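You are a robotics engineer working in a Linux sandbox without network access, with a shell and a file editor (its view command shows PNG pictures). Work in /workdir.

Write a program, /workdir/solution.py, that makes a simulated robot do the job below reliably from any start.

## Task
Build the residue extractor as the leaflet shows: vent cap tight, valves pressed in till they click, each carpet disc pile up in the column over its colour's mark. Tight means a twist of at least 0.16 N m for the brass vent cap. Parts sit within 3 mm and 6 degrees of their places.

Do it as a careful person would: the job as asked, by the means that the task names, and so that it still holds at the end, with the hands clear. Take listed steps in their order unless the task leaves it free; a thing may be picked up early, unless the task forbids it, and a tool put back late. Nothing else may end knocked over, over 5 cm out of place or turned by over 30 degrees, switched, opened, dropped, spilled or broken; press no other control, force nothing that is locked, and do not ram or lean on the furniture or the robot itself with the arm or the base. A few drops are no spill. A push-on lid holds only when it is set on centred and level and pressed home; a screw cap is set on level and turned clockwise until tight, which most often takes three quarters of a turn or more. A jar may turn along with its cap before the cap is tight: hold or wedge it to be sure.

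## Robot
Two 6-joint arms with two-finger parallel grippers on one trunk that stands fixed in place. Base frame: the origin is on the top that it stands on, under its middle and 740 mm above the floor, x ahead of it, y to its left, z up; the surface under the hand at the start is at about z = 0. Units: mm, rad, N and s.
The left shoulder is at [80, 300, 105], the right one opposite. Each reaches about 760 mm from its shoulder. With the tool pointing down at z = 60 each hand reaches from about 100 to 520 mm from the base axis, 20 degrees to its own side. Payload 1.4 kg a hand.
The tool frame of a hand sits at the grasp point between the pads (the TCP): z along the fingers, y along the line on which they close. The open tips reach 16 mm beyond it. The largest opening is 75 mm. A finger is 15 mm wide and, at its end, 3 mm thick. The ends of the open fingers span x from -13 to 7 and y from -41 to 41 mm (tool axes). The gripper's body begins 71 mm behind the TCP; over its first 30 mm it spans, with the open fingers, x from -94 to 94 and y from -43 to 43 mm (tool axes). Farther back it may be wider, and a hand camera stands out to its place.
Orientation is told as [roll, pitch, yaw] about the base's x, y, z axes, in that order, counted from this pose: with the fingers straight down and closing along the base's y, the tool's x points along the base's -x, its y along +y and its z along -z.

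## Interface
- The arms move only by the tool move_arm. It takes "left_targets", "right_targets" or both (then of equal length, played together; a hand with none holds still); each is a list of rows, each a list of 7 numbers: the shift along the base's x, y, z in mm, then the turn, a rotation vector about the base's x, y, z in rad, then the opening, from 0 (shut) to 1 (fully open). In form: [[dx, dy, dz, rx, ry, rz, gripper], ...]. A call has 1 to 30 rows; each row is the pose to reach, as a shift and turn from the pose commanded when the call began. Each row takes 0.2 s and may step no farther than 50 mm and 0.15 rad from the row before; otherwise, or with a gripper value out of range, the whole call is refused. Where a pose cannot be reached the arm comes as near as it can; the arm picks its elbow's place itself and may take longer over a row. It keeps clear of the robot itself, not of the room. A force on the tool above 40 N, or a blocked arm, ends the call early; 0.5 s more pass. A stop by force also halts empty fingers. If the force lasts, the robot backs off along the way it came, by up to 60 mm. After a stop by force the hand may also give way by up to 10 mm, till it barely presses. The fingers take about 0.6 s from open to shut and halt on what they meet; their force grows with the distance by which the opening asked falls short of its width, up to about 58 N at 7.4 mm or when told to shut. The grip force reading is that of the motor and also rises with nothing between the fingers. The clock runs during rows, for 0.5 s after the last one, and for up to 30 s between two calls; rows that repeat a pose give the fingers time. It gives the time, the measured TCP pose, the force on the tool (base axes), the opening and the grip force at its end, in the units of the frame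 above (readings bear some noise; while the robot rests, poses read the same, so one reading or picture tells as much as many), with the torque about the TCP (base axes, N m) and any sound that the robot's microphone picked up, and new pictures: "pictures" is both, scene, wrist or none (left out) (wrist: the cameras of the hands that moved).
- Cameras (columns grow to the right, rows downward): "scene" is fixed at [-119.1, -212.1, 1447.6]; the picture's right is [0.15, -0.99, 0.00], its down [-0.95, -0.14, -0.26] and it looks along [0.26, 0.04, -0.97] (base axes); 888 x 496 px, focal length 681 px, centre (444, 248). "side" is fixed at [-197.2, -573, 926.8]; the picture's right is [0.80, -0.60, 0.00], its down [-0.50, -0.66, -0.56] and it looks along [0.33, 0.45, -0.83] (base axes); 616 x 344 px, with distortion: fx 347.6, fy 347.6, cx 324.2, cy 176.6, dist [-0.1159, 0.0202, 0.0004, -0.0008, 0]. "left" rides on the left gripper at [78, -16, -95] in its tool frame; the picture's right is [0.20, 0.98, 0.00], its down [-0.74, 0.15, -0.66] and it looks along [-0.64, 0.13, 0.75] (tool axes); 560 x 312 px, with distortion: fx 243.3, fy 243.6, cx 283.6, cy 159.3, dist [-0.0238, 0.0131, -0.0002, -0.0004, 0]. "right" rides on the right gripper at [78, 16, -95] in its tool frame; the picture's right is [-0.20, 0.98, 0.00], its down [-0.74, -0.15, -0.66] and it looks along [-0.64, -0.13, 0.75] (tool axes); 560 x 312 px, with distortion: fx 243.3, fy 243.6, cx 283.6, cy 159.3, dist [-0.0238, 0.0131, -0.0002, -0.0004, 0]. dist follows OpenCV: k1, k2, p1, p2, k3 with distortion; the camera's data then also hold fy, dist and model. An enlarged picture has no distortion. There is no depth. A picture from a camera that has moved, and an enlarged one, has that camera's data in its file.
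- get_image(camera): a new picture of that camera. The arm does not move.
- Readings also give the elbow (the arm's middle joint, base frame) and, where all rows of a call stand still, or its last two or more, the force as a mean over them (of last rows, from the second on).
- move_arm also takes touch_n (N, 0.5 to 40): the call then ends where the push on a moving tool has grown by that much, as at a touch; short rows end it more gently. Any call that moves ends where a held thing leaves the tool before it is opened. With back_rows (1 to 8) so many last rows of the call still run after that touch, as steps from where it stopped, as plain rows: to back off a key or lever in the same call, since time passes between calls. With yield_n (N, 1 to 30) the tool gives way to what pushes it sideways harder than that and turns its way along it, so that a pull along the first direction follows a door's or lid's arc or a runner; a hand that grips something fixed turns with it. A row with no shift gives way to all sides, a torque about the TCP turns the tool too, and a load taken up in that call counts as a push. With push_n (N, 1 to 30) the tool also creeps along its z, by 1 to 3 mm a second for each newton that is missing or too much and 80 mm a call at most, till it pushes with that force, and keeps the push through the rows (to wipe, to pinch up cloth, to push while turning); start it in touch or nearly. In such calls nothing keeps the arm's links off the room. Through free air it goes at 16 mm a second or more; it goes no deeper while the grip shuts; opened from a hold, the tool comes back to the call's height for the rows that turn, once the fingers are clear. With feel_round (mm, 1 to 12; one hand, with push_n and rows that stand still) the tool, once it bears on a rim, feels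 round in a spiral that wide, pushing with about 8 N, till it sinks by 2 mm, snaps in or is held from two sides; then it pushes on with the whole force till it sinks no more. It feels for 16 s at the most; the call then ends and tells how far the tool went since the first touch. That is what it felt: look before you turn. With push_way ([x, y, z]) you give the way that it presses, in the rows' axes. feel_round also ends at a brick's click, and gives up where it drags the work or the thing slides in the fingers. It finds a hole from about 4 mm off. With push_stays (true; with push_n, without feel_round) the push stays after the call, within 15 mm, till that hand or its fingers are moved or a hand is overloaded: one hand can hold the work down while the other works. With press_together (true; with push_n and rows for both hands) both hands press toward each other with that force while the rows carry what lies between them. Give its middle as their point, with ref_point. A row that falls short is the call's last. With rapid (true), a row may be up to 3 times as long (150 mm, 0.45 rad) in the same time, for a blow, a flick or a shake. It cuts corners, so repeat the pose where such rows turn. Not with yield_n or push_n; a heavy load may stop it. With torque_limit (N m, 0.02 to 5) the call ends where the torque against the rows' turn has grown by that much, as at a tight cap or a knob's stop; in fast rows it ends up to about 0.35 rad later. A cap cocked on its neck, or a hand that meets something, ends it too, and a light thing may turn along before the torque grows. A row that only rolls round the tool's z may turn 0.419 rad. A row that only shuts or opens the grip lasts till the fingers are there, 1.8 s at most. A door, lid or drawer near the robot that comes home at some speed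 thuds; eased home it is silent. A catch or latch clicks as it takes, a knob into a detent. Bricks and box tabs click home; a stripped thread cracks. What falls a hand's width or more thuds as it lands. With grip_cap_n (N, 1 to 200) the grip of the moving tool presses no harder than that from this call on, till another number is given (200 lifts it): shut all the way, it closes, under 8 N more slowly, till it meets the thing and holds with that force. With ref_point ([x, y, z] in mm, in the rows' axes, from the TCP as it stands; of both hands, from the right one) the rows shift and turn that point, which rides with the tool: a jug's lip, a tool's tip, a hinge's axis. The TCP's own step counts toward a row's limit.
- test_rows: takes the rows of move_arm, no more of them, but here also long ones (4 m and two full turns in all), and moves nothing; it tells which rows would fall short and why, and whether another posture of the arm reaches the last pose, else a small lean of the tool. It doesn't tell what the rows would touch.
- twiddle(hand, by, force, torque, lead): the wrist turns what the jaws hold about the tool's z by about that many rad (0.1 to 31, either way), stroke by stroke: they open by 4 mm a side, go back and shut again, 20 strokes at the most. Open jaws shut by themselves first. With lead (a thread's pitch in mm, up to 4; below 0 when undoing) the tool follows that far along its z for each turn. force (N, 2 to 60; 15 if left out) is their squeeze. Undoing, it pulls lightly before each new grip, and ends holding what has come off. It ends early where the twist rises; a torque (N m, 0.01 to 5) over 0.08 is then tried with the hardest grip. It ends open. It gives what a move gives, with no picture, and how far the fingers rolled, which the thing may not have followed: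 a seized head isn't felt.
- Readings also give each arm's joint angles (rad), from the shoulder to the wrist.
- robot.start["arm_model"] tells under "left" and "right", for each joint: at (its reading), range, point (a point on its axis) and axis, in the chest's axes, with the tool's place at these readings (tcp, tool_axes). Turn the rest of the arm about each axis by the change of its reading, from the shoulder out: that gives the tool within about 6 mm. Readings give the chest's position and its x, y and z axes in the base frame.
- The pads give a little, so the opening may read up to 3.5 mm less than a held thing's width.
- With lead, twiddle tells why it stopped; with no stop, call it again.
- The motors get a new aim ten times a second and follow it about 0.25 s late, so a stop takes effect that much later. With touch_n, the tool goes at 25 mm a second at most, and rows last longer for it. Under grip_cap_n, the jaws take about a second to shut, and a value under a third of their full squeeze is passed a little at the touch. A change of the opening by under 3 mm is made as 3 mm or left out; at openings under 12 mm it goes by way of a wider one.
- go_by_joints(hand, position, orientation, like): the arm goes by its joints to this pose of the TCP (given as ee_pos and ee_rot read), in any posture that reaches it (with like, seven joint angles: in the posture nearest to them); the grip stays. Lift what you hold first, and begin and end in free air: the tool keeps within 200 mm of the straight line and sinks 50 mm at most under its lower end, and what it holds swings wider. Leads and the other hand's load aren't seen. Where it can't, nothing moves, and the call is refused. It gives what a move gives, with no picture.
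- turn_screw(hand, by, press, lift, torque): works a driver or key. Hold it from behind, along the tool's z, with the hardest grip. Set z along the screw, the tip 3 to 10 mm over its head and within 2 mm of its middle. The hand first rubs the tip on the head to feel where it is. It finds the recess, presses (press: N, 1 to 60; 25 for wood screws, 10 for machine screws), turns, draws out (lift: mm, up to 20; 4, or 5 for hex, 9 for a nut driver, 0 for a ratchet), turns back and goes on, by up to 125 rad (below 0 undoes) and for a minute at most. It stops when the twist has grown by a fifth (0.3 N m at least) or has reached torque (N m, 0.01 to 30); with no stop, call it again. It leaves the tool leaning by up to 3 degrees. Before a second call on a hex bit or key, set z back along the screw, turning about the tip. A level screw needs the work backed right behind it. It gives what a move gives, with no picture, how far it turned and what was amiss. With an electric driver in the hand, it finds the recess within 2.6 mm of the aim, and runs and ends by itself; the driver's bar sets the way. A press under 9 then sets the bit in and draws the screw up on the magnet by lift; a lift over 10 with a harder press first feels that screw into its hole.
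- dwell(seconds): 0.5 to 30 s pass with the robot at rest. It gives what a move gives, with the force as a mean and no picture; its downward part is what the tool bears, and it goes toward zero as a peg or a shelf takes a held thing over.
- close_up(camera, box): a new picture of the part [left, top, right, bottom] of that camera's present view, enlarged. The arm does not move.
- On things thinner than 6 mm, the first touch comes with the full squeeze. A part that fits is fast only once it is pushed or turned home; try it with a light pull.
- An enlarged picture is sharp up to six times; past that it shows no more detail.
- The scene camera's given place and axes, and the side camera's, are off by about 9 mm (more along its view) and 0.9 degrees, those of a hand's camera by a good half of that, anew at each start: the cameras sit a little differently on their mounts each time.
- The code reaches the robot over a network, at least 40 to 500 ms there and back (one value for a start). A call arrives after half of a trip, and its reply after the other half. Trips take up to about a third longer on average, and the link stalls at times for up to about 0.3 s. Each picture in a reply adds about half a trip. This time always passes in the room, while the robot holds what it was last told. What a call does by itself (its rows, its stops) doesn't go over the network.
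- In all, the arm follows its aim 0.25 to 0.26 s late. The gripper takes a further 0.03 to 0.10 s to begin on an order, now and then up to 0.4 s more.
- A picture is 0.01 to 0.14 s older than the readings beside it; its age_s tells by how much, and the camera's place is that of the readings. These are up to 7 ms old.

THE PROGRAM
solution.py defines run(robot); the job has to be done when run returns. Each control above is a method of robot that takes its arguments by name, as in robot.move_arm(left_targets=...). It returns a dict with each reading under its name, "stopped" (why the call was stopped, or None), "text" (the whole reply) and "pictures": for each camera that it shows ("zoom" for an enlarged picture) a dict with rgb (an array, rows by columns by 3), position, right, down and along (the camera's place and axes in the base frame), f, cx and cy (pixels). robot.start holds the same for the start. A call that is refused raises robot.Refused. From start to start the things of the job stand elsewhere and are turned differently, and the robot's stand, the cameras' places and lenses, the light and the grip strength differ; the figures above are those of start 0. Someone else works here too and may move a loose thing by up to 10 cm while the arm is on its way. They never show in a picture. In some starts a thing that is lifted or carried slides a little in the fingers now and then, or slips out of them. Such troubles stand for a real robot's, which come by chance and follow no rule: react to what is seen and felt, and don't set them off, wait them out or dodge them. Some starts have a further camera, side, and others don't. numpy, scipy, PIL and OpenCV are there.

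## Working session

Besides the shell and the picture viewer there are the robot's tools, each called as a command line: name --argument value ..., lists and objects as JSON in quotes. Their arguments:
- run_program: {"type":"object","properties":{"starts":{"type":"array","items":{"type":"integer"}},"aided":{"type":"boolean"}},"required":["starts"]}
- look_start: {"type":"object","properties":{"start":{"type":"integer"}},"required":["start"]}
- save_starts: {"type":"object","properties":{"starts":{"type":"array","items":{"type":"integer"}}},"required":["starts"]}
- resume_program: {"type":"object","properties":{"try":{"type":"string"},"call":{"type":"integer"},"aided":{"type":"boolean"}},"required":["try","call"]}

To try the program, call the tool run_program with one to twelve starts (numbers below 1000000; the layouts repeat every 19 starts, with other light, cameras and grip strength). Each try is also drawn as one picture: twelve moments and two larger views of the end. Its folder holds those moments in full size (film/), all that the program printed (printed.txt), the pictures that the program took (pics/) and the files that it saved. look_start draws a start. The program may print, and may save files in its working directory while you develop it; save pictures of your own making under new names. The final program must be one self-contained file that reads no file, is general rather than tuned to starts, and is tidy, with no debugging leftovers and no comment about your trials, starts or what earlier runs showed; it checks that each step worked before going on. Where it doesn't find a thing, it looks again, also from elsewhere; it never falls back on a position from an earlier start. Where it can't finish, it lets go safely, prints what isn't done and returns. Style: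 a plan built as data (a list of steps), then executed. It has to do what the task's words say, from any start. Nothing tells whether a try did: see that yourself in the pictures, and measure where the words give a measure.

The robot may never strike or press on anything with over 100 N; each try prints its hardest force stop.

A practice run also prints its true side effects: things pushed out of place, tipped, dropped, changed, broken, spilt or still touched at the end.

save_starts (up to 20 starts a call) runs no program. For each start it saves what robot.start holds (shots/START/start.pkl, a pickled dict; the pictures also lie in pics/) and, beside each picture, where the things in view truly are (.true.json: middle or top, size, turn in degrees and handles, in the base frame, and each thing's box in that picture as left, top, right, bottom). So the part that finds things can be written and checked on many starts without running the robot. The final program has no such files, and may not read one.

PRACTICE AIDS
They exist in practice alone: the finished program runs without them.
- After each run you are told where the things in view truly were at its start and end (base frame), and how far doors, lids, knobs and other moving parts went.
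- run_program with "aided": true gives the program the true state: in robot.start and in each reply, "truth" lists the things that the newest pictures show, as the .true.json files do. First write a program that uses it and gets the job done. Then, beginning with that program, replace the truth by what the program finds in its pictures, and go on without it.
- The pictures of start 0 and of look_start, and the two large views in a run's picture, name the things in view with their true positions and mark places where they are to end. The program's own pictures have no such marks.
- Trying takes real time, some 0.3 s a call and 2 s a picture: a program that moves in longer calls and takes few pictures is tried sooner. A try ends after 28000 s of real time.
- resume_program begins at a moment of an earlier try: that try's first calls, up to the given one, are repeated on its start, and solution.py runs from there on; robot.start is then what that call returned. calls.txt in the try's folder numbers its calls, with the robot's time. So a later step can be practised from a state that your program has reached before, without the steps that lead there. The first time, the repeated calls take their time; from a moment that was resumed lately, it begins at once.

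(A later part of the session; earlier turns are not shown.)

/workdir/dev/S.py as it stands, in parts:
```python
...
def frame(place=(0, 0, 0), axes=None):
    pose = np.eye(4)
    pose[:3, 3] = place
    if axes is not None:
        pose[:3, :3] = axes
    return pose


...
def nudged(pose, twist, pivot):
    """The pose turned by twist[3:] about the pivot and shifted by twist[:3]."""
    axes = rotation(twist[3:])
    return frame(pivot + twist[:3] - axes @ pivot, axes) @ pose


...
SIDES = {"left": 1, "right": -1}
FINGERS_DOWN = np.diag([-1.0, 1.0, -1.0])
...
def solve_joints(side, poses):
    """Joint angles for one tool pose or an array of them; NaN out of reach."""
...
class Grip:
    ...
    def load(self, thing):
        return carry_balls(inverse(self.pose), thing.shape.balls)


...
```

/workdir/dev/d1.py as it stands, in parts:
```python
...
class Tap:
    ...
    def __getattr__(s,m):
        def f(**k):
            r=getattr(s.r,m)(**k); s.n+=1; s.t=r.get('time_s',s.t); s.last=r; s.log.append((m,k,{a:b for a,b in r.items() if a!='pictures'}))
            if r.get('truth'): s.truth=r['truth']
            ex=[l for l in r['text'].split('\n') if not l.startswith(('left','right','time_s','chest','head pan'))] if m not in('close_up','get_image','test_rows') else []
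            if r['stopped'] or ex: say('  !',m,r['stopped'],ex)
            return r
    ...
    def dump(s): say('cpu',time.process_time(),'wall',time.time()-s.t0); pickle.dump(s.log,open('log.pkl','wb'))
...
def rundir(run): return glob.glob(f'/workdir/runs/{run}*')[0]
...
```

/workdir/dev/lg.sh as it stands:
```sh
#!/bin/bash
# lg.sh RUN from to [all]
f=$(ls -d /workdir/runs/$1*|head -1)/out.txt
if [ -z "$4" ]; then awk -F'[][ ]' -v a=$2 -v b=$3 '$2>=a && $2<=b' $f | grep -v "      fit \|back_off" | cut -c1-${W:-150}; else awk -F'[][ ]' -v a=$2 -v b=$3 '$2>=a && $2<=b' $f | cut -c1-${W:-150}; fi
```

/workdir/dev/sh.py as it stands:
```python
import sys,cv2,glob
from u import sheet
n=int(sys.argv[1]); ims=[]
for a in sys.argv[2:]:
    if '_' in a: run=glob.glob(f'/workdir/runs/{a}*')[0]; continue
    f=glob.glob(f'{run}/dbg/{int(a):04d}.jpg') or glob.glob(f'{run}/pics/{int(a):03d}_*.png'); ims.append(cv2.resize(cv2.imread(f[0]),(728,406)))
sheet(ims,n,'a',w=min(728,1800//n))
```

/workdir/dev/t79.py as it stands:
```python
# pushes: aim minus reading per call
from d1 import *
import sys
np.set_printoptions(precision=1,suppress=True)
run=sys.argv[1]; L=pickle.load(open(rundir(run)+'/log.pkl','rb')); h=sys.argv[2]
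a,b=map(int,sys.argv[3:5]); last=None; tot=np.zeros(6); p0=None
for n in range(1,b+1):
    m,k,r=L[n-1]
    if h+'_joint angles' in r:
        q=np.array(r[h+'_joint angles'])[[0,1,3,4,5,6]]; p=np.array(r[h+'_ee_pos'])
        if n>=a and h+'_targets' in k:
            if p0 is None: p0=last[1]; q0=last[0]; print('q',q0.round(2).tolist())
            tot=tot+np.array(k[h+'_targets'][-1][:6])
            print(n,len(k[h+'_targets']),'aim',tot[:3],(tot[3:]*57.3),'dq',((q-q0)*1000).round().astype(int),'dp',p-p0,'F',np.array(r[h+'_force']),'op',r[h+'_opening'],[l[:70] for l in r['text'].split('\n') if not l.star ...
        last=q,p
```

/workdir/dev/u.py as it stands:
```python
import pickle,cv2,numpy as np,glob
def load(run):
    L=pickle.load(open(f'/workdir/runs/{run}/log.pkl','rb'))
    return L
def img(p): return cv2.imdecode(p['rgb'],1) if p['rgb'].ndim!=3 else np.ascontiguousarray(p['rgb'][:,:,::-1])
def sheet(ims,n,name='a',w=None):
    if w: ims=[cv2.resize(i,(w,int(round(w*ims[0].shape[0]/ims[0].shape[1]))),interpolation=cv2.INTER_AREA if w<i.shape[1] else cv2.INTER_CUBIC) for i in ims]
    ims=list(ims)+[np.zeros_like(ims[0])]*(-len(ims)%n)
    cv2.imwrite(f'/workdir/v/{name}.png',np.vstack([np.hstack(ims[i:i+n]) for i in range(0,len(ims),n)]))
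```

```bash
cd /workdir/dev; sed -i 's/grep -v "      fit \\|back_off"/grep -v "      fit \\|back_off\\|None \\[stops so far: [0-9]*\\]"/' lg.sh; sed -i "s/('left','right','time_s','chest','head pan')/('left','right','time_s','chest','head pan','stops so far')/" d1.py; cat > t93.py <<'E'
# what was sent vs where it went, and what test_rows said
from d1 import *
import sys
np.set_printoptions(precision=2,suppress=True)
run=sys.argv[1]; L=pickle.load(open(rundir(run)+'/log.pkl','rb')); h=sys.argv[2]; side=SIDES[h]
a,b=map(int,sys.argv[3:5]); cur=None
def Q(r):
    a,b,_,c,d,e,f=r[h+'_joint angles']; return np.array([-side*a,b,c,d,-side*(e-np.pi/2),-side*f])
for n in range(1,b+1):
    m,k,r=L[n-1]; want=None
    if m=='go_by_joints' and k['hand']==h: cur=frame(k['position'],Rotation.from_euler('xyz',k['orientation']).as_matrix()@FINGERS_DOWN); want=cur
    if m in('move_arm','test_rows') and h+'_targets' in k and cur is not None:
        want=nudged(cur,np.array(k[h+'_targets'][-1][:6]),cur[:3,3])
        if m=='move_arm': cur=want
    if n>=a and want is not None:
        ex=[l[:260] for l in r['text'].split('\n') if not l.startswith(('left','right','time_s','chest','stops so'))]
        if m=='test_rows': print(n,m,solve_joints(side,want),ex)
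        else: print(n,m,len(k.get(h+'_targets',[])),'want',want[:3,3].round(),solve_joints(side,want),'got',np.array(r[h+'_ee_pos']),Q(r),'F',np.array(r[h+'_force']),ex)
E
python t93.py 026_start247 left 793 800; python t93.py 026_start247 left 818 822; echo; python t93.py 026_start248 left 1306 1311;  python t93.py 026_start248 left 1351 1356; echo; python t93.py 026_start250 right 1116 1121; echo; python t93.py 026_start254 right 2088 2092;  python t93.py 026_start254 right 2145 2149
```

```text
793 move_arm 6 want [156.  81.  56.] [-1.34  0.35  1.81  1.29 -0.27 -0.03] got [158.8  83.5  52.8] [-1.33  0.35  1.83  1.27 -0.28 -0.02] F [ 1.   1.5 -1.7] []
794 go_by_joints 0 want [158.  75.  44.] [-1.34  0.37  1.82  1.23 -0.27 -0.03] got [159.5  80.5  50.9] [-1.33  0.35  1.83  1.26 -0.28 -0.02] F [0.9 1.5 1.6] []
795 move_arm 4 want [156.  81.  56.] [-1.34  0.35  1.81  1.29 -0.27 -0.03] got [158.8  83.4  55.7] [-1.33  0.35  1.81  1.29 -0.28 -0.02] F [ 0.4 -1.5 -0.4] []
796 go_by_joints 0 want [158.  75.  47.] [-1.34  0.37  1.81  1.25 -0.27 -0.03] got [159.3  80.5  54. ] [-1.33  0.35  1.81  1.27 -0.28 -0.02] F [-0.4  2.2  1.3] []
797 move_arm 29 want [ 289. -126.  167.] [-1.08  0.04  2.13 -0.31 -0.03 -0.04] got [ 288.8 -126.7  165. ] [-1.08  0.04  2.14 -0.32 -0.01 -0.05] F [ 1.4  0.4 -0.7] []
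798 go_by_joints 0 want [ 288. -134.  167.] [-1.08  0.06  2.14 -0.36 -0.   -0.07] got [ 287.8 -128.   166. ] [-1.08  0.04  2.14 -0.33 -0.01 -0.06] F [-2.1  4.1  1.2] []
799 move_arm 3 want [ 289. -126.  167.] [-1.08  0.04  2.13 -0.31 -0.03 -0.04] got [ 288.8 -127.9  166.8] [-1.08  0.04  2.14 -0.33 -0.01 -0.05] F [ 0.7  1.  -1.8] []
800 go_by_joints 0 want [ 288. -135.  169.] [-1.08  0.06  2.14 -0.37 -0.   -0.06] got [ 288.3 -129.   167.9] [-1.08  0.05  2.14 -0.33 -0.01 -0.06] F [-1.8  2.5  0.2] []
818 go_by_joints 0 want [270. 440. 165.] [ 0.61 -0.51  2.14  0.85  0.03 -0.02] got [263.5 437.6 164.7] [ 0.61 -0.52  2.14  0.88  0.02 -0.01] F [-1.8 -0.3  0.1] []
819 move_arm 24 want [274. 273.  44.] [-0.31  0.25  1.97  1.21 -0.14  0.43] got [275.9 273.   41.8] [-0.32  0.26  1.97  1.19 -0.14  0.43] F [ 0.1  0.5 -0.2] []
820 go_by_joints 0 want [281. 268.  35.] [-0.32  0.27  1.97  1.16 -0.13  0.42] got [277.4 271.9  40.6] [-0.32  0.26  1.97  1.18 -0.14  0.43] F [-0.8  0.4  1.1] []
821 move_arm 3 want [274. 273.  44.] [-0.31  0.25  1.97  1.21 -0.14  0.43] got [278.7 272.7  40.9] [-0.31  0.26  1.97  1.18 -0.14  0.43] F [ 0.1 -1.5 -1.4] []
822 go_by_joints 0 want [284. 268.  34.] [-0.32  0.27  1.97  1.15 -0.13  0.42] got [280.6 271.3  39.6] [-0.32  0.26  1.97  1.17 -0.14  0.43] F [-0.4  0.   1.7] []

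1306 go_by_joints 0 want [187. 284.  45.] [ 0.46 -0.2   2.45  1.21  0.19 -1.11] got [180.8 285.2  46.6] [ 0.46 -0.21  2.45  1.23  0.17 -1.1 ] F [-1.   2.1  0.3] []
1307 move_arm 30 want [265.  25. 281.] [-1.16 -0.65  2.43 -0.2  -0.57 -0.3 ] got [264.5  23.1 263.8] [-1.16 -0.63  2.44 -0.17 -0.56 -0.32] F [ 1.9 -0.3 -1.4] []
1308 move_arm 8 want [271.  -9. 181.] [-1.18 -0.38  2.44 -0.19 -0.56 -0.31] got [272.7  -9.6 183.8] [-1.18 -0.38  2.44 -0.21 -0.57 -0.3 ] F [-0.1 -1.5 -1.5] []
1309 go_by_joints 0 want [269. -18. 191.] [-1.19 -0.37  2.45 -0.26 -0.55 -0.31] got [270.6 -12.6 185.1] [-1.19 -0.38  2.44 -0.22 -0.56 -0.3 ] F [0.5 0.5 0.8] []
1310 move_arm 3 want [271.  -9. 181.] [-1.18 -0.38  2.44 -0.19 -0.56 -0.31] got [272.6 -10.6 182. ] [-1.18 -0.37  2.44 -0.21 -0.57 -0.3 ] F [ 0.6 -2.1 -0.6] []
1311 go_by_joints 0 want [268. -20. 189.] [-1.19 -0.37  2.44 -0.26 -0.55 -0.31] got [270.5 -12.9 182.9] [-1.19 -0.37  2.44 -0.22 -0.56 -0.3 ] F [-1.4  0.6 -0.4] []
1351 move_arm 4 want [55. 85. 46.] [-1.25  0.39  1.92  1.31  0.33 -0.48] got [57.2 88.5 43.8] [-1.24  0.4   1.93  1.31  0.32 -0.47] F [ 2.4 -1.4 -2.3] []
1352 go_by_joints 0 want [55. 82. 39.] [-1.25  0.4   1.93  1.27  0.34 -0.48] got [56.8 86.8 42.9] [-1.25  0.4   1.93  1.3   0.32 -0.47] F [0.8 0.4 2. ] []
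1353 move_arm 28 want [283.  -0. 174.] [-0.74 -0.25  2.16  0.27  0.51  0.27] got [283.1  -1.6 172.9] [-0.74 -0.24  2.16  0.26  0.53  0.27] F [ 1.1 -1.  -0.2] []
1354 go_by_joints 0 want [282.  -8. 177.] [-0.74 -0.24  2.16  0.22  0.54  0.26] got [281.6  -2.9 173. ] [-0.74 -0.24  2.16  0.26  0.53  0.27] F [-1.   1.1 -0.3] []
1355 move_arm 3 want [283.  -0. 174.] [-0.74 -0.25  2.16  0.27  0.51  0.27] got [282.9  -2.4 173.3] [-0.74 -0.24  2.16  0.26  0.53  0.27] F [ 1.4 -1.3 -0.6] []
1356 go_by_joints 0 want [282.  -9. 177.] [-0.75 -0.24  2.16  0.22  0.55  0.26] got [282.4  -3.3 173.8] [-0.74 -0.24  2.16  0.25  0.53  0.27] F [-0.3  1.6  0.1] []

1116 test_rows [ 2.28  0.15  2.39  0.95  0.43 -0.77] []
1117 go_by_joints 0 want [ 267. -432.  171.] [-0.59 -0.56  2.15  0.86 -0.03  0.02] got [ 266.1 -431.9  171.1] [-0.59 -0.56  2.15  0.86 -0.03  0.02] F [-0.5 -0.7  0.2] []
1118 move_arm 30 want [116. 219.  57.] [ 1.31  0.95  0.77  1.19 -0.24  1.09] got [108.4 206.2 105.1] [ 1.32  0.8   0.85  1.2  -0.25  1.09] F [-2.9 -9.7 -4. ] []
1119 go_by_joints 0 want [108. 207. 104.] [ 1.32  0.8   0.85  1.2  -0.25  1.1 ] got [108.7 208.  108.1] [ 1.32  0.8   0.84  1.2  -0.25  1.09] F [ 0.7  2.4 -0.1] []
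1120 move_arm 6 want [116. 219.  57.] [ 1.31  0.95  0.77  1.19 -0.24  1.09] got [110.7 214.5  73.9] [ 1.32  0.89  0.82  1.19 -0.25  1.09] F [ -2.7 -11.8  -2.7] []
1121 go_by_joints 0 want [110. 215.  73.] [ 1.32  0.89  0.82  1.19 -0.25  1.1 ] got [110.2 214.7  74.4] [ 1.32  0.89  0.82  1.19 -0.25  1.09] F [-0.3  0.4  0.8] []

2088 go_by_joints 0 want [299.  19. 211.] [ 1.28  0.39  1.26  1.52  0.67 -1.77] got [302.7  18.3 220.7] [ 1.28  0.38  1.25  1.51  0.71 -1.77] F [-0.9 -2.3  0.6] []
2089 move_arm 27 want [142.  77.  48.] [ 1.39  0.01  2.3   0.04 -0.02 -0.38] got [139.6  75.9  43.5] [ 1.39  0.02  2.31  0.04 -0.03 -0.38] F [ 0.3  0.4 -1.1] []
2090 go_by_joints 0 want [133.  75.  38.] [ 1.39  0.03  2.31  0.04 -0.07 -0.38] got [137.   76.4  42.9] [ 1.39  0.02  2.31  0.03 -0.04 -0.38] F [-0.8 -1.   0.8] []
2091 move_arm 3 want [142.  77.  48.] [ 1.39  0.01  2.3   0.04 -0.02 -0.38] got [138.1  76.   42.6] [ 1.39  0.02  2.31  0.04 -0.04 -0.38] F [ 0.2  1.  -0.9] []
2092 go_by_joints 0 want [132.  75.  37.] [ 1.39  0.03  2.31  0.04 -0.08 -0.38] got [135.8  76.7  42. ] [ 1.39  0.02  2.31  0.03 -0.05 -0.38] F [ 0.  -1.   1.1] []
2145 go_by_joints 0 want [ 259. -428.  160.] [-0.61 -0.54  2.15  0.91 -0.06 -0.02] got [ 257.7 -431.4  162.4] [-0.61 -0.55  2.15  0.9  -0.03 -0.02] F [-0.7  2.3 -1.5] []
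2146 move_arm 21 want [271. -91. 259.] [ 0.31 -0.11  1.65  1.18 -0.93  0.04] got [271.9 -90.3 255.1] [ 0.31 -0.1   1.66  1.18 -0.93  0.05] F [0.7 0.2 0.2] []
2147 go_by_joints 0 want [270. -88. 257.] [ 0.31 -0.08  1.66  1.18 -0.97  0.05] got [271.3 -89.4 256.4] [ 0.31 -0.1   1.66  1.18 -0.94  0.05] F [-0.9  0.6  0.9] []
2148 move_arm 3 want [271. -91. 259.] [ 0.31 -0.11  1.65  1.18 -0.93  0.04] got [270.5 -89.1 256.7] [ 0.31 -0.1   1.66  1.18 -0.95  0.05] F [ 1.1  0.6 -1.3] []
2149 go_by_joints 0 want [268. -86. 258.] [ 0.31 -0.08  1.66  1.18 -0.99  0.05] got [270.4 -88.1 257.5] [ 0.31 -0.09  1.66  1.18 -0.96  0.05] F [-2.4  1.4 -2.3] []
```

```bash
cd /workdir/dev; python sh.py 3 026_start247 1060 1061 1088 902 903 1089; ./lg.sh 026_start247 1130 1440 | grep -v "NOFIT\|inspect\|sweep\|face" | head -60
```

```text
[1130 1427s]   visit [ 0. 60. 15.] []
[1137 1443s]   visit [ 440. -240.   15.] []
[1144 1456s]   visit [360.   0.  15.] []
[1153 1466s]   visit [600. 140.  15.] []
[1160 1472s]   visit [  0. 300.  15.] []
[1168 1485s]   visit [  80. -260.   15.] []
[1178 1500s]   visit [120. 360.  15.] []
[1188 1520s]   visit [700. 100.  15.] []
[1198 1542s]   visit [ 460. -560.   15.] []
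[1205 1555s]   visit [480. 440.  15.] []
[1215 1565s]   visit [ 340. -100.   15.] []
[1226 1577s]   visit [ 20. 400.  15.] []
[1228 1586s]   complete
[1228 1586s]   visit [ 220. -640.   15.] []
[1234 1592s]   visit [660. 300.  15.] []
[1242 1604s]   visit [ 160. -340.   15.] []
[1254 1618s]   visit [ 700. -260.   15.] []
[1262 1634s]   visit [ 660. -420.   15.] []
[1269 1641s]   visit [  60. -360.   15.] []
[1278 1658s]   visit [380. 280.  15.] []
[1284 1668s]   visit [ 40. -40.  15.] []
[1291 1683s]   visit [  0. 300.  15.] []
[1299 1698s]   visit [380. 520.  15.] []
[1309 1710s]   visit [  80. -260.   15.] []
[1319 1723s]   visit [700. -20.  15.] []
[1321 1732s]   visit [120. 360.  15.] []
[1330 1742s]   visit [ 540. -700.   15.] []
[1340 1758s]   visit [   0. -720.   15.] []
[1346 1766s]   visit [ 280. -760.   15.] []
[1353 1772s]   visit [ 240. -480.   15.] []
[1360 1779s]   visit [700. 100.  15.] []
[1369 1796s]   visit [360.   0.  15.] []
[1374 1802s]     sightings valve0.57@[244,34] valve0.41@[233,35]
[1374 1802s]   visit [244.04  34.12   9.5 ] [[ 96.74  84.71 231.49]]
[1423 1806s]   PICK right valve@[244,34,9] to T[400.  -63.    9.5]z[-0. -1.  0.] lean 88 h 23 cost 2.23 0.05
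[1428 1835s]   recheck right valve@[244,34,9]
[1429 1835s]   confirm right valve@[244,34,9] 0.48
[1430 1835s]   forget valve@[244,34,9]
[1430 1835s]   examine right [244.02  34.16   9.5 ]
[1433 1835s]   TROUBLE the valve is no longer where it was
[1433 1835s] ===== set valve 4 into its port cpu 139.25
[1433 1835s]   recover 0
[1438 1848s]   complete
[1438 1848s]   visit [180.  60.  15.] []Traceback (most recent call last):
  File "/workdir/dev/sh.py", line 6, in <module>
    f=glob.glob(f'{run}/dbg/{int(a):04d}.jpg') or glob.glob(f'{run}/pics/{int(a):03d}_*.png'); ims.append(cv2.resize(cv2.imread(f[0]),(728,406)))
                                                                                                                                ~^^^
IndexError: list index out of range
```

View /workdir/v/a.png

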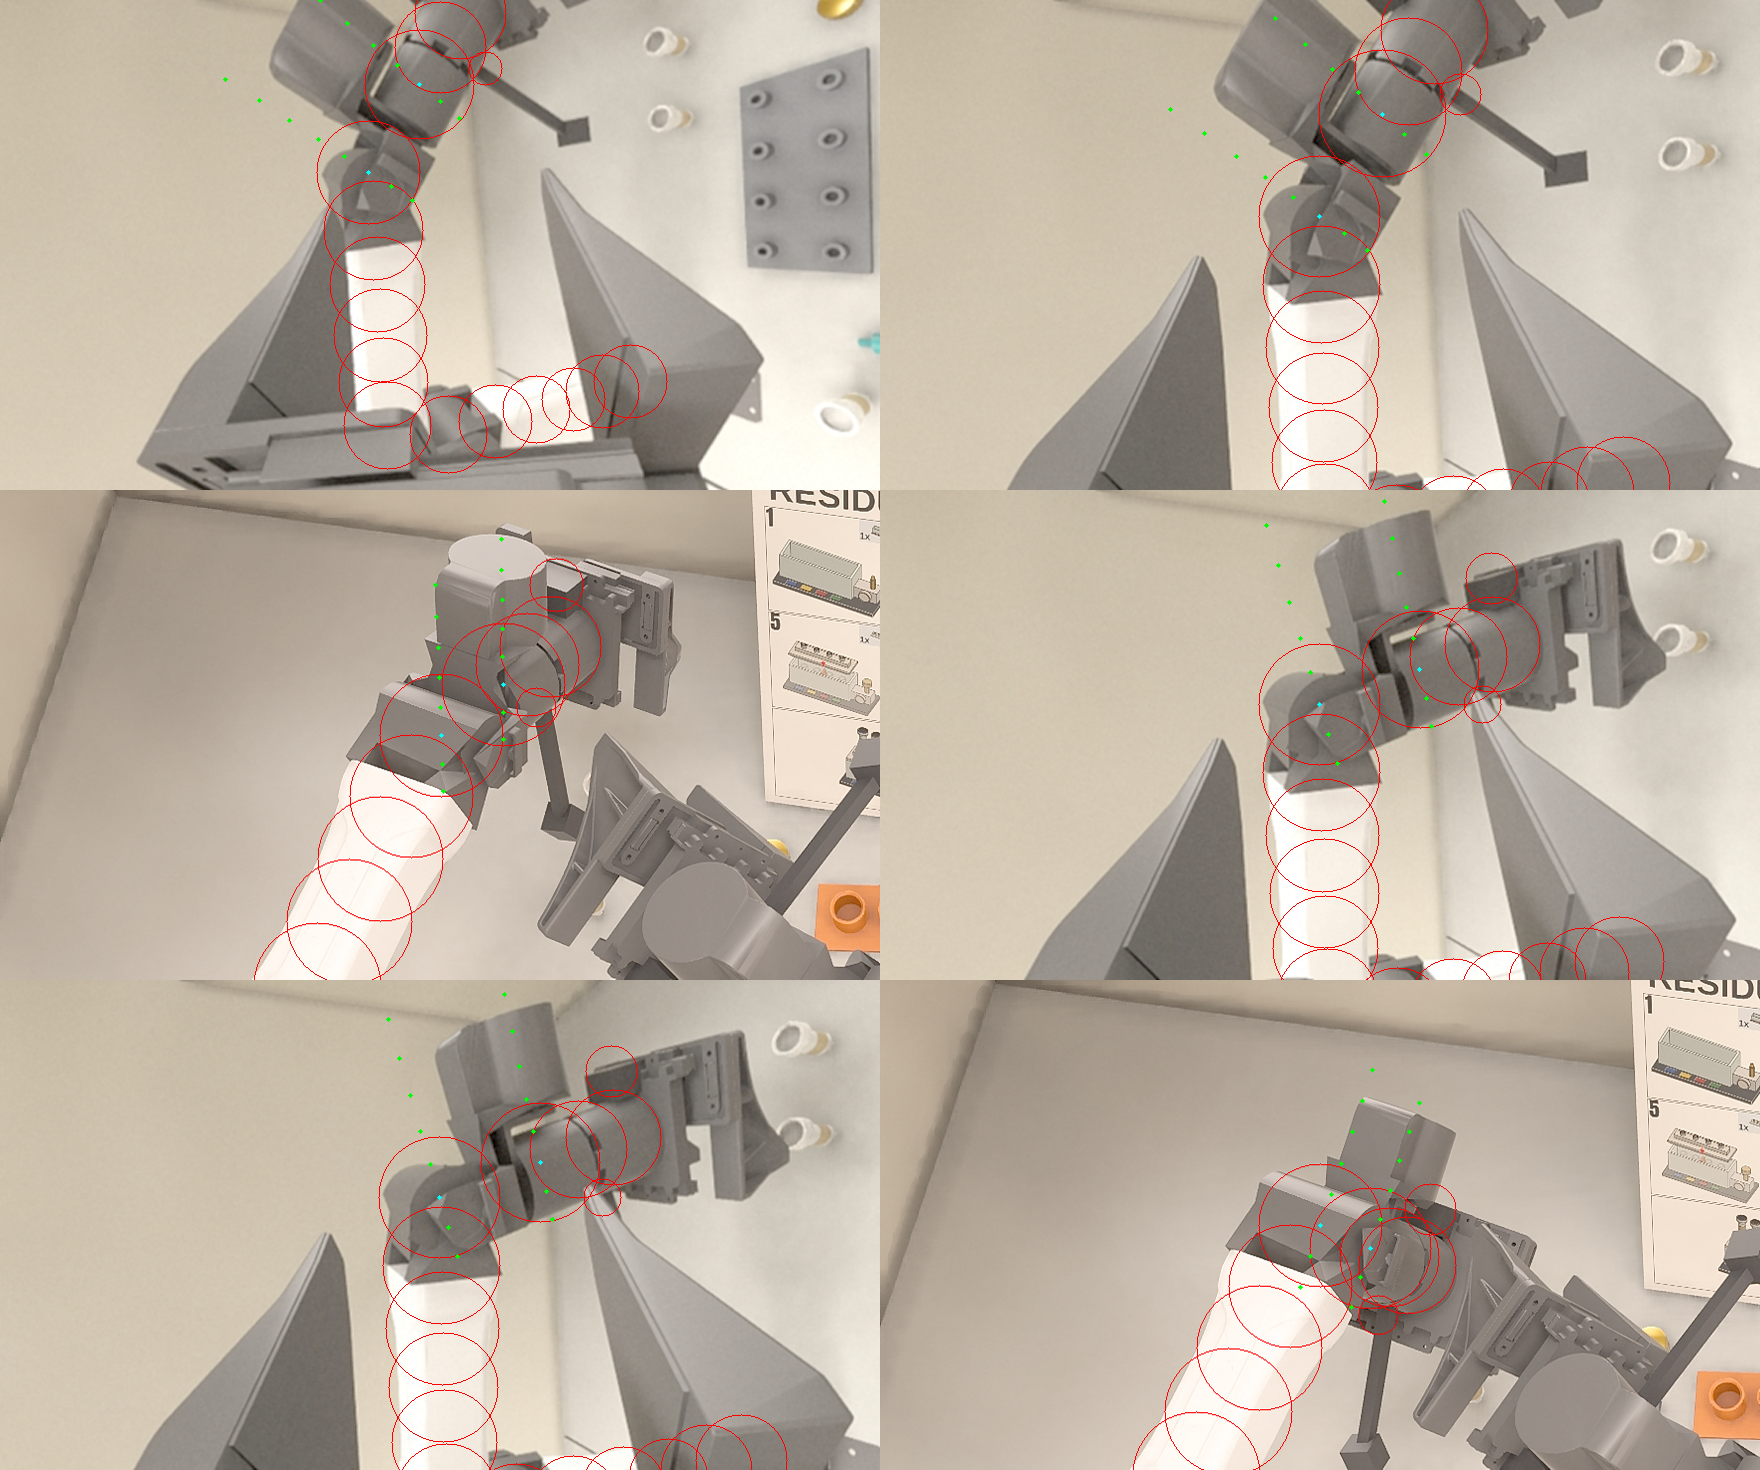

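```bash
cd /workdir/dev; cat > sh.py <<'E'
import sys,glob,cv2,os
from u import sheet
ims=[]
for a in sys.argv[2:]:
    if 'start' in a: run=glob.glob('/workdir/runs/'+a+'*')[0]; continue
    n=int(a)
    while n>0 and not os.path.exists(f'{run}/dbg/{n:04d}.jpg'): n-=1
    im=cv2.resize(cv2.imread(f'{run}/dbg/{n:04d}.jpg'),(640,357)); cv2.putText(im,str(n),(590,350),0,.5,(0,0,255),1); ims.append(im)
cv2.imwrite('/workdir/v/a.png',sheet(ims,int(sys.argv[1])))
E
python sh.py 2 026_start247 1060 1061 1429 1088
```

```text
Traceback (most recent call last):
  File "/workdir/dev/sh.py", line 9, in <module>
    cv2.imwrite('/workdir/v/a.png',sheet(ims,int(sys.argv[1])))
    ~~~~~~~~~~~^^^^^^^^^^^^^^^^^^^^^^^^^^^^^^^^^^^^^^^^^^^^^^^^
cv2.error: OpenCV(4.12.0) /io/opencv/modules/imgcodecs/src/loadsave.cpp:1146: error: (-215:Assertion failed) !_img.empty() in function 'imwrite'
```

View /workdir/v/a.png

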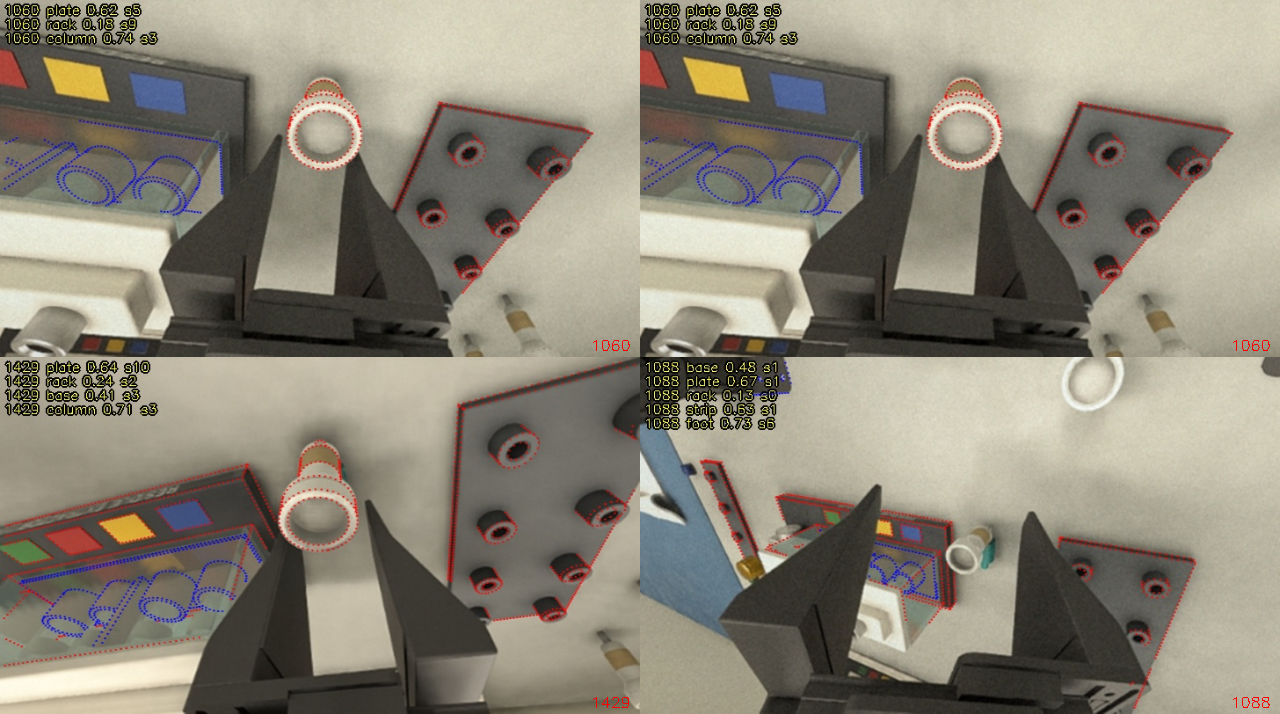

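```bash
cd /workdir/dev; sed -i 's/^cv2.imwrite.*/sheet(ims,int(sys.argv[1]))/' sh.py; ./lg.sh 026_start250 170 252 | grep -v NOFIT | head -70; echo; ./lg.sh 026_start253 230 299 | grep -v NOFIT | head -50
```

```text
[172 229s]     placing cap aside 0.92 lean 1.89 depth -2.34 seen [base cap]
[172 229s]   line_up left [left scene side] <Seat>
[180 240s]     steer [ 0.3 -0.9  0.7] [-2.1  0.5  0. ] -> [ 0.6 -1.5  5. ] in 8
[183 240s]     placing cap aside 2.01 lean 0.67 depth 2.93 seen [base cap]
[186 244s]     steer [ 0.  -2.1  5.9] [-0.3  0.6 -0. ] -> [-0.1  0.3 -0.3] in 3
[189 244s]     placing cap aside 0.57 lean 1.43 depth -3.74 seen [base cap]
[193 247s]     placing cap aside 0.16 lean 0.40 depth -0.44 seen [base cap]
[193 247s]   enter left [left scene side] <Seat> -> False
[198 250s]       group 5 m 0.58 n 332 sur 1 [-1.2 -0.7  0.7 -0.1 -0.2 -0.1]
[201 250s]     placing cap aside 1.47 lean 0.38 depth -2.60 seen [base cap]
[201 250s]   line_up left [left scene side] <Seat>
[204 255s]     steer [-0.1 -1.5  0.4] [-0.5 -0.4  0. ] -> [-0.3  0.1 -0.2] in 3
[207 255s]     placing cap aside 0.33 lean 0.88 depth -2.99 seen [base cap]
[211 258s]     placing cap aside 0.38 lean 1.31 depth 0.50 seen [base cap]
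[211 258s]   enter left [left scene side] <Seat> -> False
[219 261s]     placing cap aside 0.88 lean 1.36 depth -4.07 seen [base cap]
[219 261s]   line_up left [left scene side] <Seat>
[227 272s]     steer [-0.8  0.2 -1.1] [-0.9 -1.3  0. ] -> [-0.3 -0.2  1.5] in 8
[230 272s]     placing cap aside 0.88 lean 0.81 depth -2.05 seen [base cap]
[232 275s]     steer [-0.5 -0.8  1. ] [-0.6 -0.8  0. ] -> [-0.  -0.3  0.7] in 2
[235 275s]     placing cap aside 0.51 lean 1.33 depth -2.36 seen [base cap]
[237 278s]     steer [ 0.2 -0.5  0.6] [-0.3 -1.4  0. ] -> [-0.2  0.3 -0.1] in 2
[240 278s]     placing cap aside 0.25 lean 1.37 depth -3.22 seen [base cap]
[244 280s]     placing cap aside 0.17 lean 1.33 depth -3.30 seen [base cap]
[244 280s]   enter left [left scene side] <Seat> -> False
[252 283s]     placing cap aside 0.59 lean 1.18 depth -8.32 seen [base cap]
[252 283s]   TROUBLE the cap would not go in
[252 283s] ===== set the vent cap on cpu 51.88
[252 283s]   recover 0

[232 308s]     placing cap aside 1.96 lean 1.18 depth -0.72 seen [base cap]
[232 308s]   line_up left [left scene side] <Seat>
[238 316s]     steer [-0.4 -2.   2.3] [-1.2  0.6  0. ] -> [ 0.2 -0.2  0.9] in 6
[241 316s]     placing cap aside 0.12 lean 0.49 depth -2.37 seen [base cap]
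[245 319s]     placing cap aside 0.26 lean 0.69 depth -1.36 seen [base cap]
[245 319s]   enter left [left scene side] <Seat> -> False
[253 322s]     placing cap aside 0.48 lean 0.99 depth -0.64 seen [base cap]
[253 322s]   line_up left [left scene side] <Seat>
[257 328s]     steer [-0.2 -0.5  2.4] [-1.3 -0.1  0. ] -> [-0.1  0.   0.5] in 4
[260 328s]     placing cap aside 0.90 lean 0.71 depth -3.10 seen [base cap]
[262 331s]     steer [-0.9  0.1 -0.1] [-1.   0.1  0. ] -> [-0.3 -0.4  0.3] in 2
[265 331s]     placing cap aside 0.52 lean 0.69 depth -2.60 seen [base cap]
[269 333s]     placing cap aside 0.66 lean 0.88 depth -1.17 seen [base cap]
[269 333s]   enter left [left scene side] <Seat> -> False
[277 336s]     placing cap aside 1.97 lean 1.09 depth -3.04 seen [base cap]
[277 336s]   line_up left [left scene side] <Seat>
[280 342s]     steer [-0.4 -2.  -0. ] [-1.3 -0.5  0. ] -> [-0.   0.3 -0.1] in 3
[283 342s]     placing cap aside 0.77 lean 0.61 depth -3.49 seen [base cap]
[284 344s]     steer [-0.4  0.6 -0.5] [-0.8 -0.5  0. ] -> [-0.2 -0.1 -0.1] in 1
[287 344s]     placing cap aside 0.33 lean 0.77 depth -2.87 seen [base cap]
[291 346s]     placing cap aside 0.37 lean 1.41 depth -0.81 seen [base cap]
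[291 346s]   enter left [left scene side] <Seat> -> False
[299 349s]     placing cap aside 2.12 lean 2.00 depth -2.12 seen [base cap]
[299 349s]   TROUBLE the cap would not go in
[299 349s] ===== set the vent cap on cpu 68.14
[299 349s]   recover 0
```

```bash
cd /workdir/dev; python t79.py 026_start250 left 241 245; python t79.py 026_start250 left 190 194;  python t79.py 026_start253 left 242 246; ./lg.sh 026_start250 238 244 all; ./lg.sh 026_start250 150 170 | grep -v NOFIT;  python sh.py 3 026_start250 238 239 240 242 243 244
```

```text
q [1.18, 0.7, 1.08, 0.56, 1.68, 0.16]
241 5 aim [ 0.2 -0.4 -7.6] [ 0.7  0.3 -0. ] dq [ 0  0  0 -2  2  0] dp [ 0.1 -0.1 -0.3] F [-1.  -0.7 -0.5] op 26.0 []
q [1.19, 0.7, 1.07, 0.57, 1.68, 0.13]
190 5 aim [ 0.1  0.1 -8.6] [0.9 0.3 0. ] dq [0 7 0 0 2 0] dp [ 0.3  0.  -3.4] F [-2.1  5.7 -0.5] op 26.0 []
q [1.1, 0.67, 1.09, 0.78, 1.59, -0.0]
242 5 aim [ 0.1 -0.6 -6.9] [0.6 0.4 0. ] dq [0 2 0 0 0 0] dp [-0.1  0.2 -1. ] F [-1.7  3.1  1.1] op 26.2 []
[240 278s]       fit left base m 0.78/0.80 n 374 sur 5 12.5px [-0.1  0.2  0.1 -0.1  0.4  0.2]
[240 278s]       fit left cap m 0.71/0.73 n 185 sur 1 5.3px [-0.2  0.2  0.1  0.2 -0.1 -0. ]
[240 278s]       fit scene base m 0.78/0.79 n 139 sur 0 2.6px [ 0.1 -0.  -0.4  0.  -0.   0. ]
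[240 278s]       fit side base m 0.63/0.72 n 43 sur 0 1.7px [-0.  -0.   0.1  0.   0.  -0. ]
[240 278s]     placing cap aside 0.25 lean 1.37 depth -3.22 seen [base cap]
[244 280s]       fit left base m 0.78/0.80 n 509 sur 6 11.0px [-0.2  0.3 -0.  -0.2  0.6 -0.1]
[244 280s]       fit left cap m 0.72/0.72 n 182 sur 0 4.6px [-0.1  0.2  0.1  0.3 -0.  -0. ]
[244 280s]       fit scene base m 0.78/0.79 n 139 sur 0 2.6px [ 0.1 -0.  -0.4  0.  -0.   0. ]
[244 280s]       fit side base m 0.62/0.66 n 43 sur 0 1.7px [-0.  -0.   0.1  0.   0.  -0. ]
[244 280s]     placing cap aside 0.17 lean 1.33 depth -3.30 seen [base cap]
[244 280s]   enter left [left scene side] <Seat> -> False
[153 222s]     steer [ 4.   1.1 -3.9] [-0.3  0.6 -0. ] -> [-0.   0.3 -1.3] in 4
[156 222s]     placing cap aside 0.60 lean 1.92 depth -4.50 seen [base cap]
[157 223s]     steer [-0.6 -0.  -1.5] [-0.8  1.8 -0. ] -> [ 0.1  0.3 -1.1] in 1
[160 223s]     placing cap aside 0.21 lean 1.25 depth -4.32 seen [base cap]
[164 226s]     placing cap aside 1.21 lean 1.69 depth 0.59 seen [base cap]
[164 226s]   enter left [left scene side] <Seat> -> False
```

View /workdir/v/a.png

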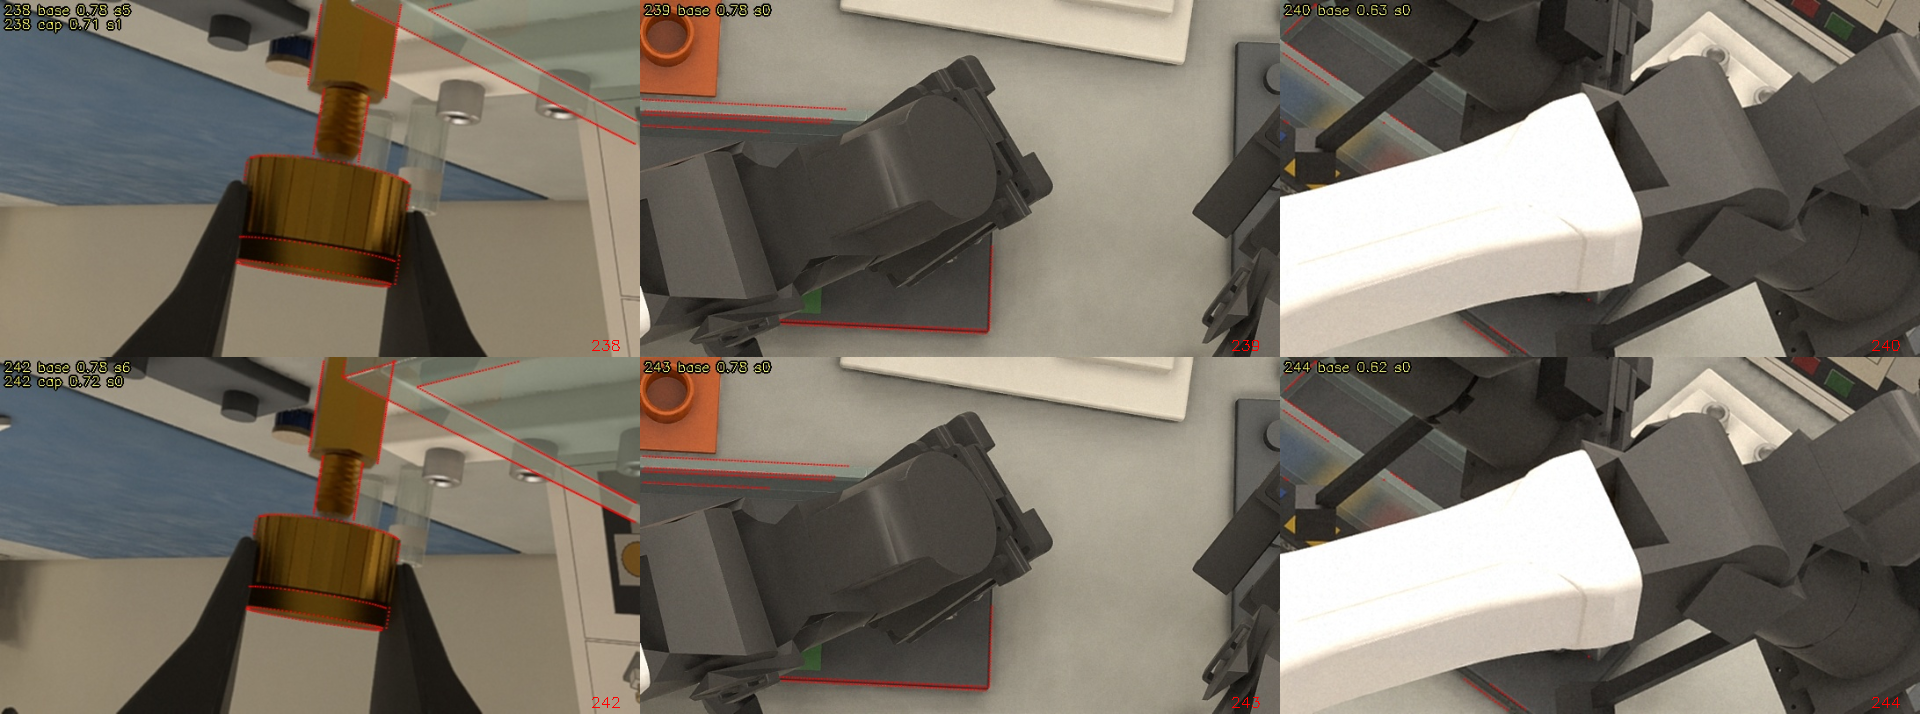

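```bash
cd /workdir/dev; cat > t94.py <<'E'
from d1 import *
import sys
np.set_printoptions(precision=1,suppress=True)
D=[]
for d in sorted(glob.glob('/workdir/runs/02[346]_*')):
    if not os.path.exists(d+'/log.pkl'): continue
    L=pickle.load(open(d+'/log.pkl','rb'))
    for h,side in SIDES.items():
        def Q(r):
            a,b,_,c,dd,e,f=r[h+'_joint angles']; return np.array([-side*a,b,c,dd,-side*(e-np.pi/2),-side*f])
        cur=None; q=None
        for n,(m,k,r) in enumerate(L,1):
            if m=='go_by_joints' and k['hand']==h: cur=frame(k['position'],Rotation.from_euler('xyz',k['orientation']).as_matrix()@FINGERS_DOWN)
            if m=='move_arm' and h+'_targets' in k and cur is not None:
                rows=np.array(k[h+'_targets']); P=np.array([nudged(cur,x[:6],cur[:3,3]) for x in rows]); cur=P[-1]
                if r['stopped']: cur=None
                elif len(rows)>=8 and np.allclose(rows[-2],rows[-4]) and q is not None:
                    A=solve_joints(side,P); e=Q(r)
                    mv=A[-2]-A[-8]
                    for j in range(6):
                        seq=np.diff(A[-8:-3,j])
                        if abs(mv[j])>0.03 and (np.all(seq>0) or np.all(seq<0)): D.append((d.split('/')[-1],h,n,j,np.sign(mv[j]),A[-2,j]-e[j],A[-1,j]-e[j],r[h+'_opening'],r[h+'_finger_force'],*e))
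            if h+'_joint angles' in r: q=Q(r)
pickle.dump(D,open('fr.pkl','wb'))
runs=sorted({x[0] for x in D})
for j in range(6):
    print('joint',j)
    for run in runs[-8:]:
        s=''
        for h in SIDES:
            for w in (-1,1):
                v=np.array([x[5] for x in D if x[0]==run and x[1]==h and x[3]==j and x[4]==w])*1000
                s+=f' | {h[0]}{w:+d} n{len(v):3d} '+(str(np.percentile(v,[10,50,90]).round().astype(int)) if len(v) else '')
        print(run[-3:],s)
E
python t94.py
```

```text
joint 0
247  | l-1 n 66 [-13 -10  -5] | l+1 n 69 [ 5  8 13] | r-1 n 49 [-13 -10  -7] | r+1 n 64 [ 6 10 13]
248  | l-1 n 13 [-15 -12  -9] | l+1 n 18 [ 9 12 15] | r-1 n 16 [-11  -9  -6] | r+1 n 11 [ 2  9 11]
249  | l-1 n 17 [-8 -5 -2] | l+1 n 19 [ 7  9 13] | r-1 n 15 [-12 -10  -7] | r+1 n 19 [ 7  9 12]
250  | l-1 n 15 [-16  -9  -7] | l+1 n 21 [ 4  9 13] | r-1 n 24 [-15  -9  -6] | r+1 n 21 [ 7  9 13]
252  | l-1 n 15 [-14 -13 -11] | l+1 n 15 [ 7 12 16] | r-1 n 31 [-15 -11  -7] | r+1 n 27 [ 8 10 14]
253  | l-1 n 24 [-13  -8  -3] | l+1 n 25 [ 4  9 18] | r-1 n 19 [-16  -8  -6] | r+1 n 23 [ 2  7 12]
254  | l-1 n 18 [-15  -9  -5] | l+1 n 22 [ 5  9 12] | r-1 n 32 [-13 -10  -5] | r+1 n 20 [ 5  9 14]
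255  | l-1 n 15 [-15 -12  -8] | l+1 n 24 [ 8 14 18] | r-1 n 17 [-14 -10  -2] | r+1 n 26 [ 6  9 16]
joint 1
247  | l-1 n 72 [-23 -13  -9] | l+1 n 82 [12 20 28] | r-1 n 63 [-23 -15 -11] | r+1 n 67 [14 22 31]
248  | l-1 n 14 [-29 -16 -12] | l+1 n 31 [17 21 29] | r-1 n 72 [-22 -18 -15] | r+1 n 29 [13 21 26]
249  | l-1 n 19 [-18 -14  -9] | l+1 n 20 [17 25 29] | r-1 n 23 [-26 -19 -13] | r+1 n 57 [13 22 28]
250  | l-1 n 21 [-30 -16 -11] | l+1 n 27 [11 19 26] | r-1 n 28 [-24 -15  -8] | r+1 n 38 [10 20 27]
252  | l-1 n 11 [-28 -14  -9] | l+1 n 23 [17 23 28] | r-1 n 32 [-25 -14 -10] | r+1 n 42 [13 19 32]
253  | l-1 n 20 [-23 -13  -7] | l+1 n 24 [ 8 17 26] | r-1 n 23 [-27 -20  -7] | r+1 n 30 [10 19 27]
254  | l-1 n 14 [-20 -16 -11] | l+1 n 37 [10 19 27] | r-1 n 28 [-25 -19 -11] | r+1 n 41 [12 17 24]
255  | l-1 n 24 [-29 -18 -12] | l+1 n 36 [14 23 28] | r-1 n 26 [-23 -15  -7] | r+1 n 32 [ 8 19 28]
joint 2
247  | l-1 n 64 [-33 -25 -20] | l+1 n 80 [15 20 24] | r-1 n 50 [-35 -22 -12] | r+1 n 81 [12 16 19]
248  | l-1 n 14 [-28 -23 -20] | l+1 n 26 [14 19 31] | r-1 n 12 [-26 -23 -14] | r+1 n 93 [12 15 19]
249  | l-1 n 15 [-31 -27 -17] | l+1 n 22 [13 18 23] | r-1 n 17 [-25 -20 -18] | r+1 n 49 [12 16 20]
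250  | l-1 n 16 [-35 -21 -13] | l+1 n 29 [12 19 25] | r-1 n 19 [-31 -24 -18] | r+1 n 50 [12 17 21]
252  | l-1 n 15 [-35 -25 -20] | l+1 n 27 [12 18 22] | r-1 n 25 [-38 -24  -6] | r+1 n 51 [13 17 23]
253  | l-1 n 17 [-35 -25 -16] | l+1 n 30 [13 17 25] | r-1 n 12 [-37 -23  -2] | r+1 n 45 [10 16 22]
254  | l-1 n 14 [-30 -24 -16] | l+1 n 39 [14 19 23] | r-1 n 22 [-32 -25 -19] | r+1 n 49 [12 18 22]
255  | l-1 n 17 [-31 -18  -9] | l+1 n 37 [ 9 16 26] | r-1 n 16 [-30 -23 -18] | r+1 n 42 [11 16 21]
joint 3
247  | l-1 n 58 [-34 -28 -25] | l+1 n 46 [21 26 29] | r-1 n 56 [-25 -20 -15] | r+1 n 34 [12 19 25]
248  | l-1 n 28 [-59 -27 -23] | l+1 n 12 [20 23 25] | r-1 n 38 [-30 -24 -21] | r+1 n 60 [18 21 24]
249  | l-1 n 16 [-29 -24 -20] | l+1 n  8 [20 21 23] | r-1 n 41 [-29 -25 -21] | r+1 n 15 [19 22 24]
250  | l-1 n 30 [-40 -30 -23] | l+1 n 13 [19 24 27] | r-1 n 45 [-26 -21 -17] | r+1 n 15 [16 21 28]
252  | l-1 n 28 [-29 -24 -19] | l+1 n 13 [21 23 27] | r-1 n 33 [-32 -28 -22] | r+1 n  8 [18 25 32]
253  | l-1 n 24 [-33 -25 -20] | l+1 n 16 [19 25 30] | r-1 n 39 [-30 -25 -21] | r+1 n 14 [17 23 30]
254  | l-1 n 38 [-36 -29 -23] | l+1 n 12 [19 25 31] | r-1 n 44 [-29 -24 -16] | r+1 n 22 [16 24 28]
255  | l-1 n 29 [-48 -23 -17] | l+1 n 18 [14 17 23] | r-1 n 38 [-35 -26 -21] | r+1 n 18 [15 25 28]
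joint 4
247  | l-1 n 56 [-27 -25 -20] | l+1 n 58 [21 23 26] | r-1 n 49 [-22 -20 -16] | r+1 n 39 [14 20 25]
248  | l-1 n  5 [-21 -18 -16] | l+1 n 13 [14 18 20] | r-1 n 11 [-24 -21 -19] | r+1 n 13 [17 21 25]
249  | l-1 n 11 [-27 -21 -18] | l+1 n 14 [18 23 26] | r-1 n 16 [-19 -18 -16] | r+1 n 13 [15 18 19]
250  | l-1 n 13 [-29 -25 -20] | l+1 n 17 [19 23 28] | r-1 n 17 [-24 -21 -17] | r+1 n  9 [17 19 24]
252  | l-1 n  9 [-26 -23 -20] | l+1 n  9 [19 22 25] | r-1 n 25 [-22 -20 -18] | r+1 n 24 [17 21 27]
253  | l-1 n 10 [-21 -16 -10] | l+1 n 15 [13 17 21] | r-1 n 13 [-31 -22 -19] | r+1 n 16 [14 21 24]
254  | l-1 n 13 [-26 -23 -20] | l+1 n 14 [18 20 24] | r-1 n 19 [-27 -23 -20] | r+1 n 20 [20 23 28]
255  | l-1 n 12 [-20 -17 -13] | l+1 n 15 [15 19 21] | r-1 n 16 [-28 -25 -22] | r+1 n 14 [20 23 30]
joint 5
247  | l-1 n 65 [-18 -15 -10] | l+1 n 70 [11 14 18] | r-1 n 61 [-20 -16 -11] | r+1 n 55 [13 17 20]
248  | l-1 n 10 [-23 -19 -17] | l+1 n 13 [19 19 21] | r-1 n 66 [-27 -25 -19] | r+1 n 10 [17 20 23]
249  | l-1 n 17 [-16 -14 -11] | l+1 n 18 [11 15 19] | r-1 n 22 [-23 -18 -15] | r+1 n 19 [15 19 22]
250  | l-1 n 13 [-21 -15 -12] | l+1 n 14 [13 16 19] | r-1 n 21 [-19 -17 -15] | r+1 n 17 [12 17 21]
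252  | l-1 n 13 [-23 -19 -17] | l+1 n 14 [15 18 23] | r-1 n 32 [-18 -15 -13] | r+1 n 27 [11 15 19]
253  | l-1 n 19 [-25 -17  -9] | l+1 n 19 [14 20 25] | r-1 n 18 [-25 -20 -15] | r+1 n 18 [ 6 18 22]
254  | l-1 n 17 [-23 -19 -16] | l+1 n 18 [18 19 25] | r-1 n 31 [-24 -20 -14] | r+1 n 23 [15 17 22]
255  | l-1 n 14 [-17 -13 -10] | l+1 n 15 [11 13 18] | r-1 n 23 [-25 -20 -12] | r+1 n 16 [14 18 27]
```

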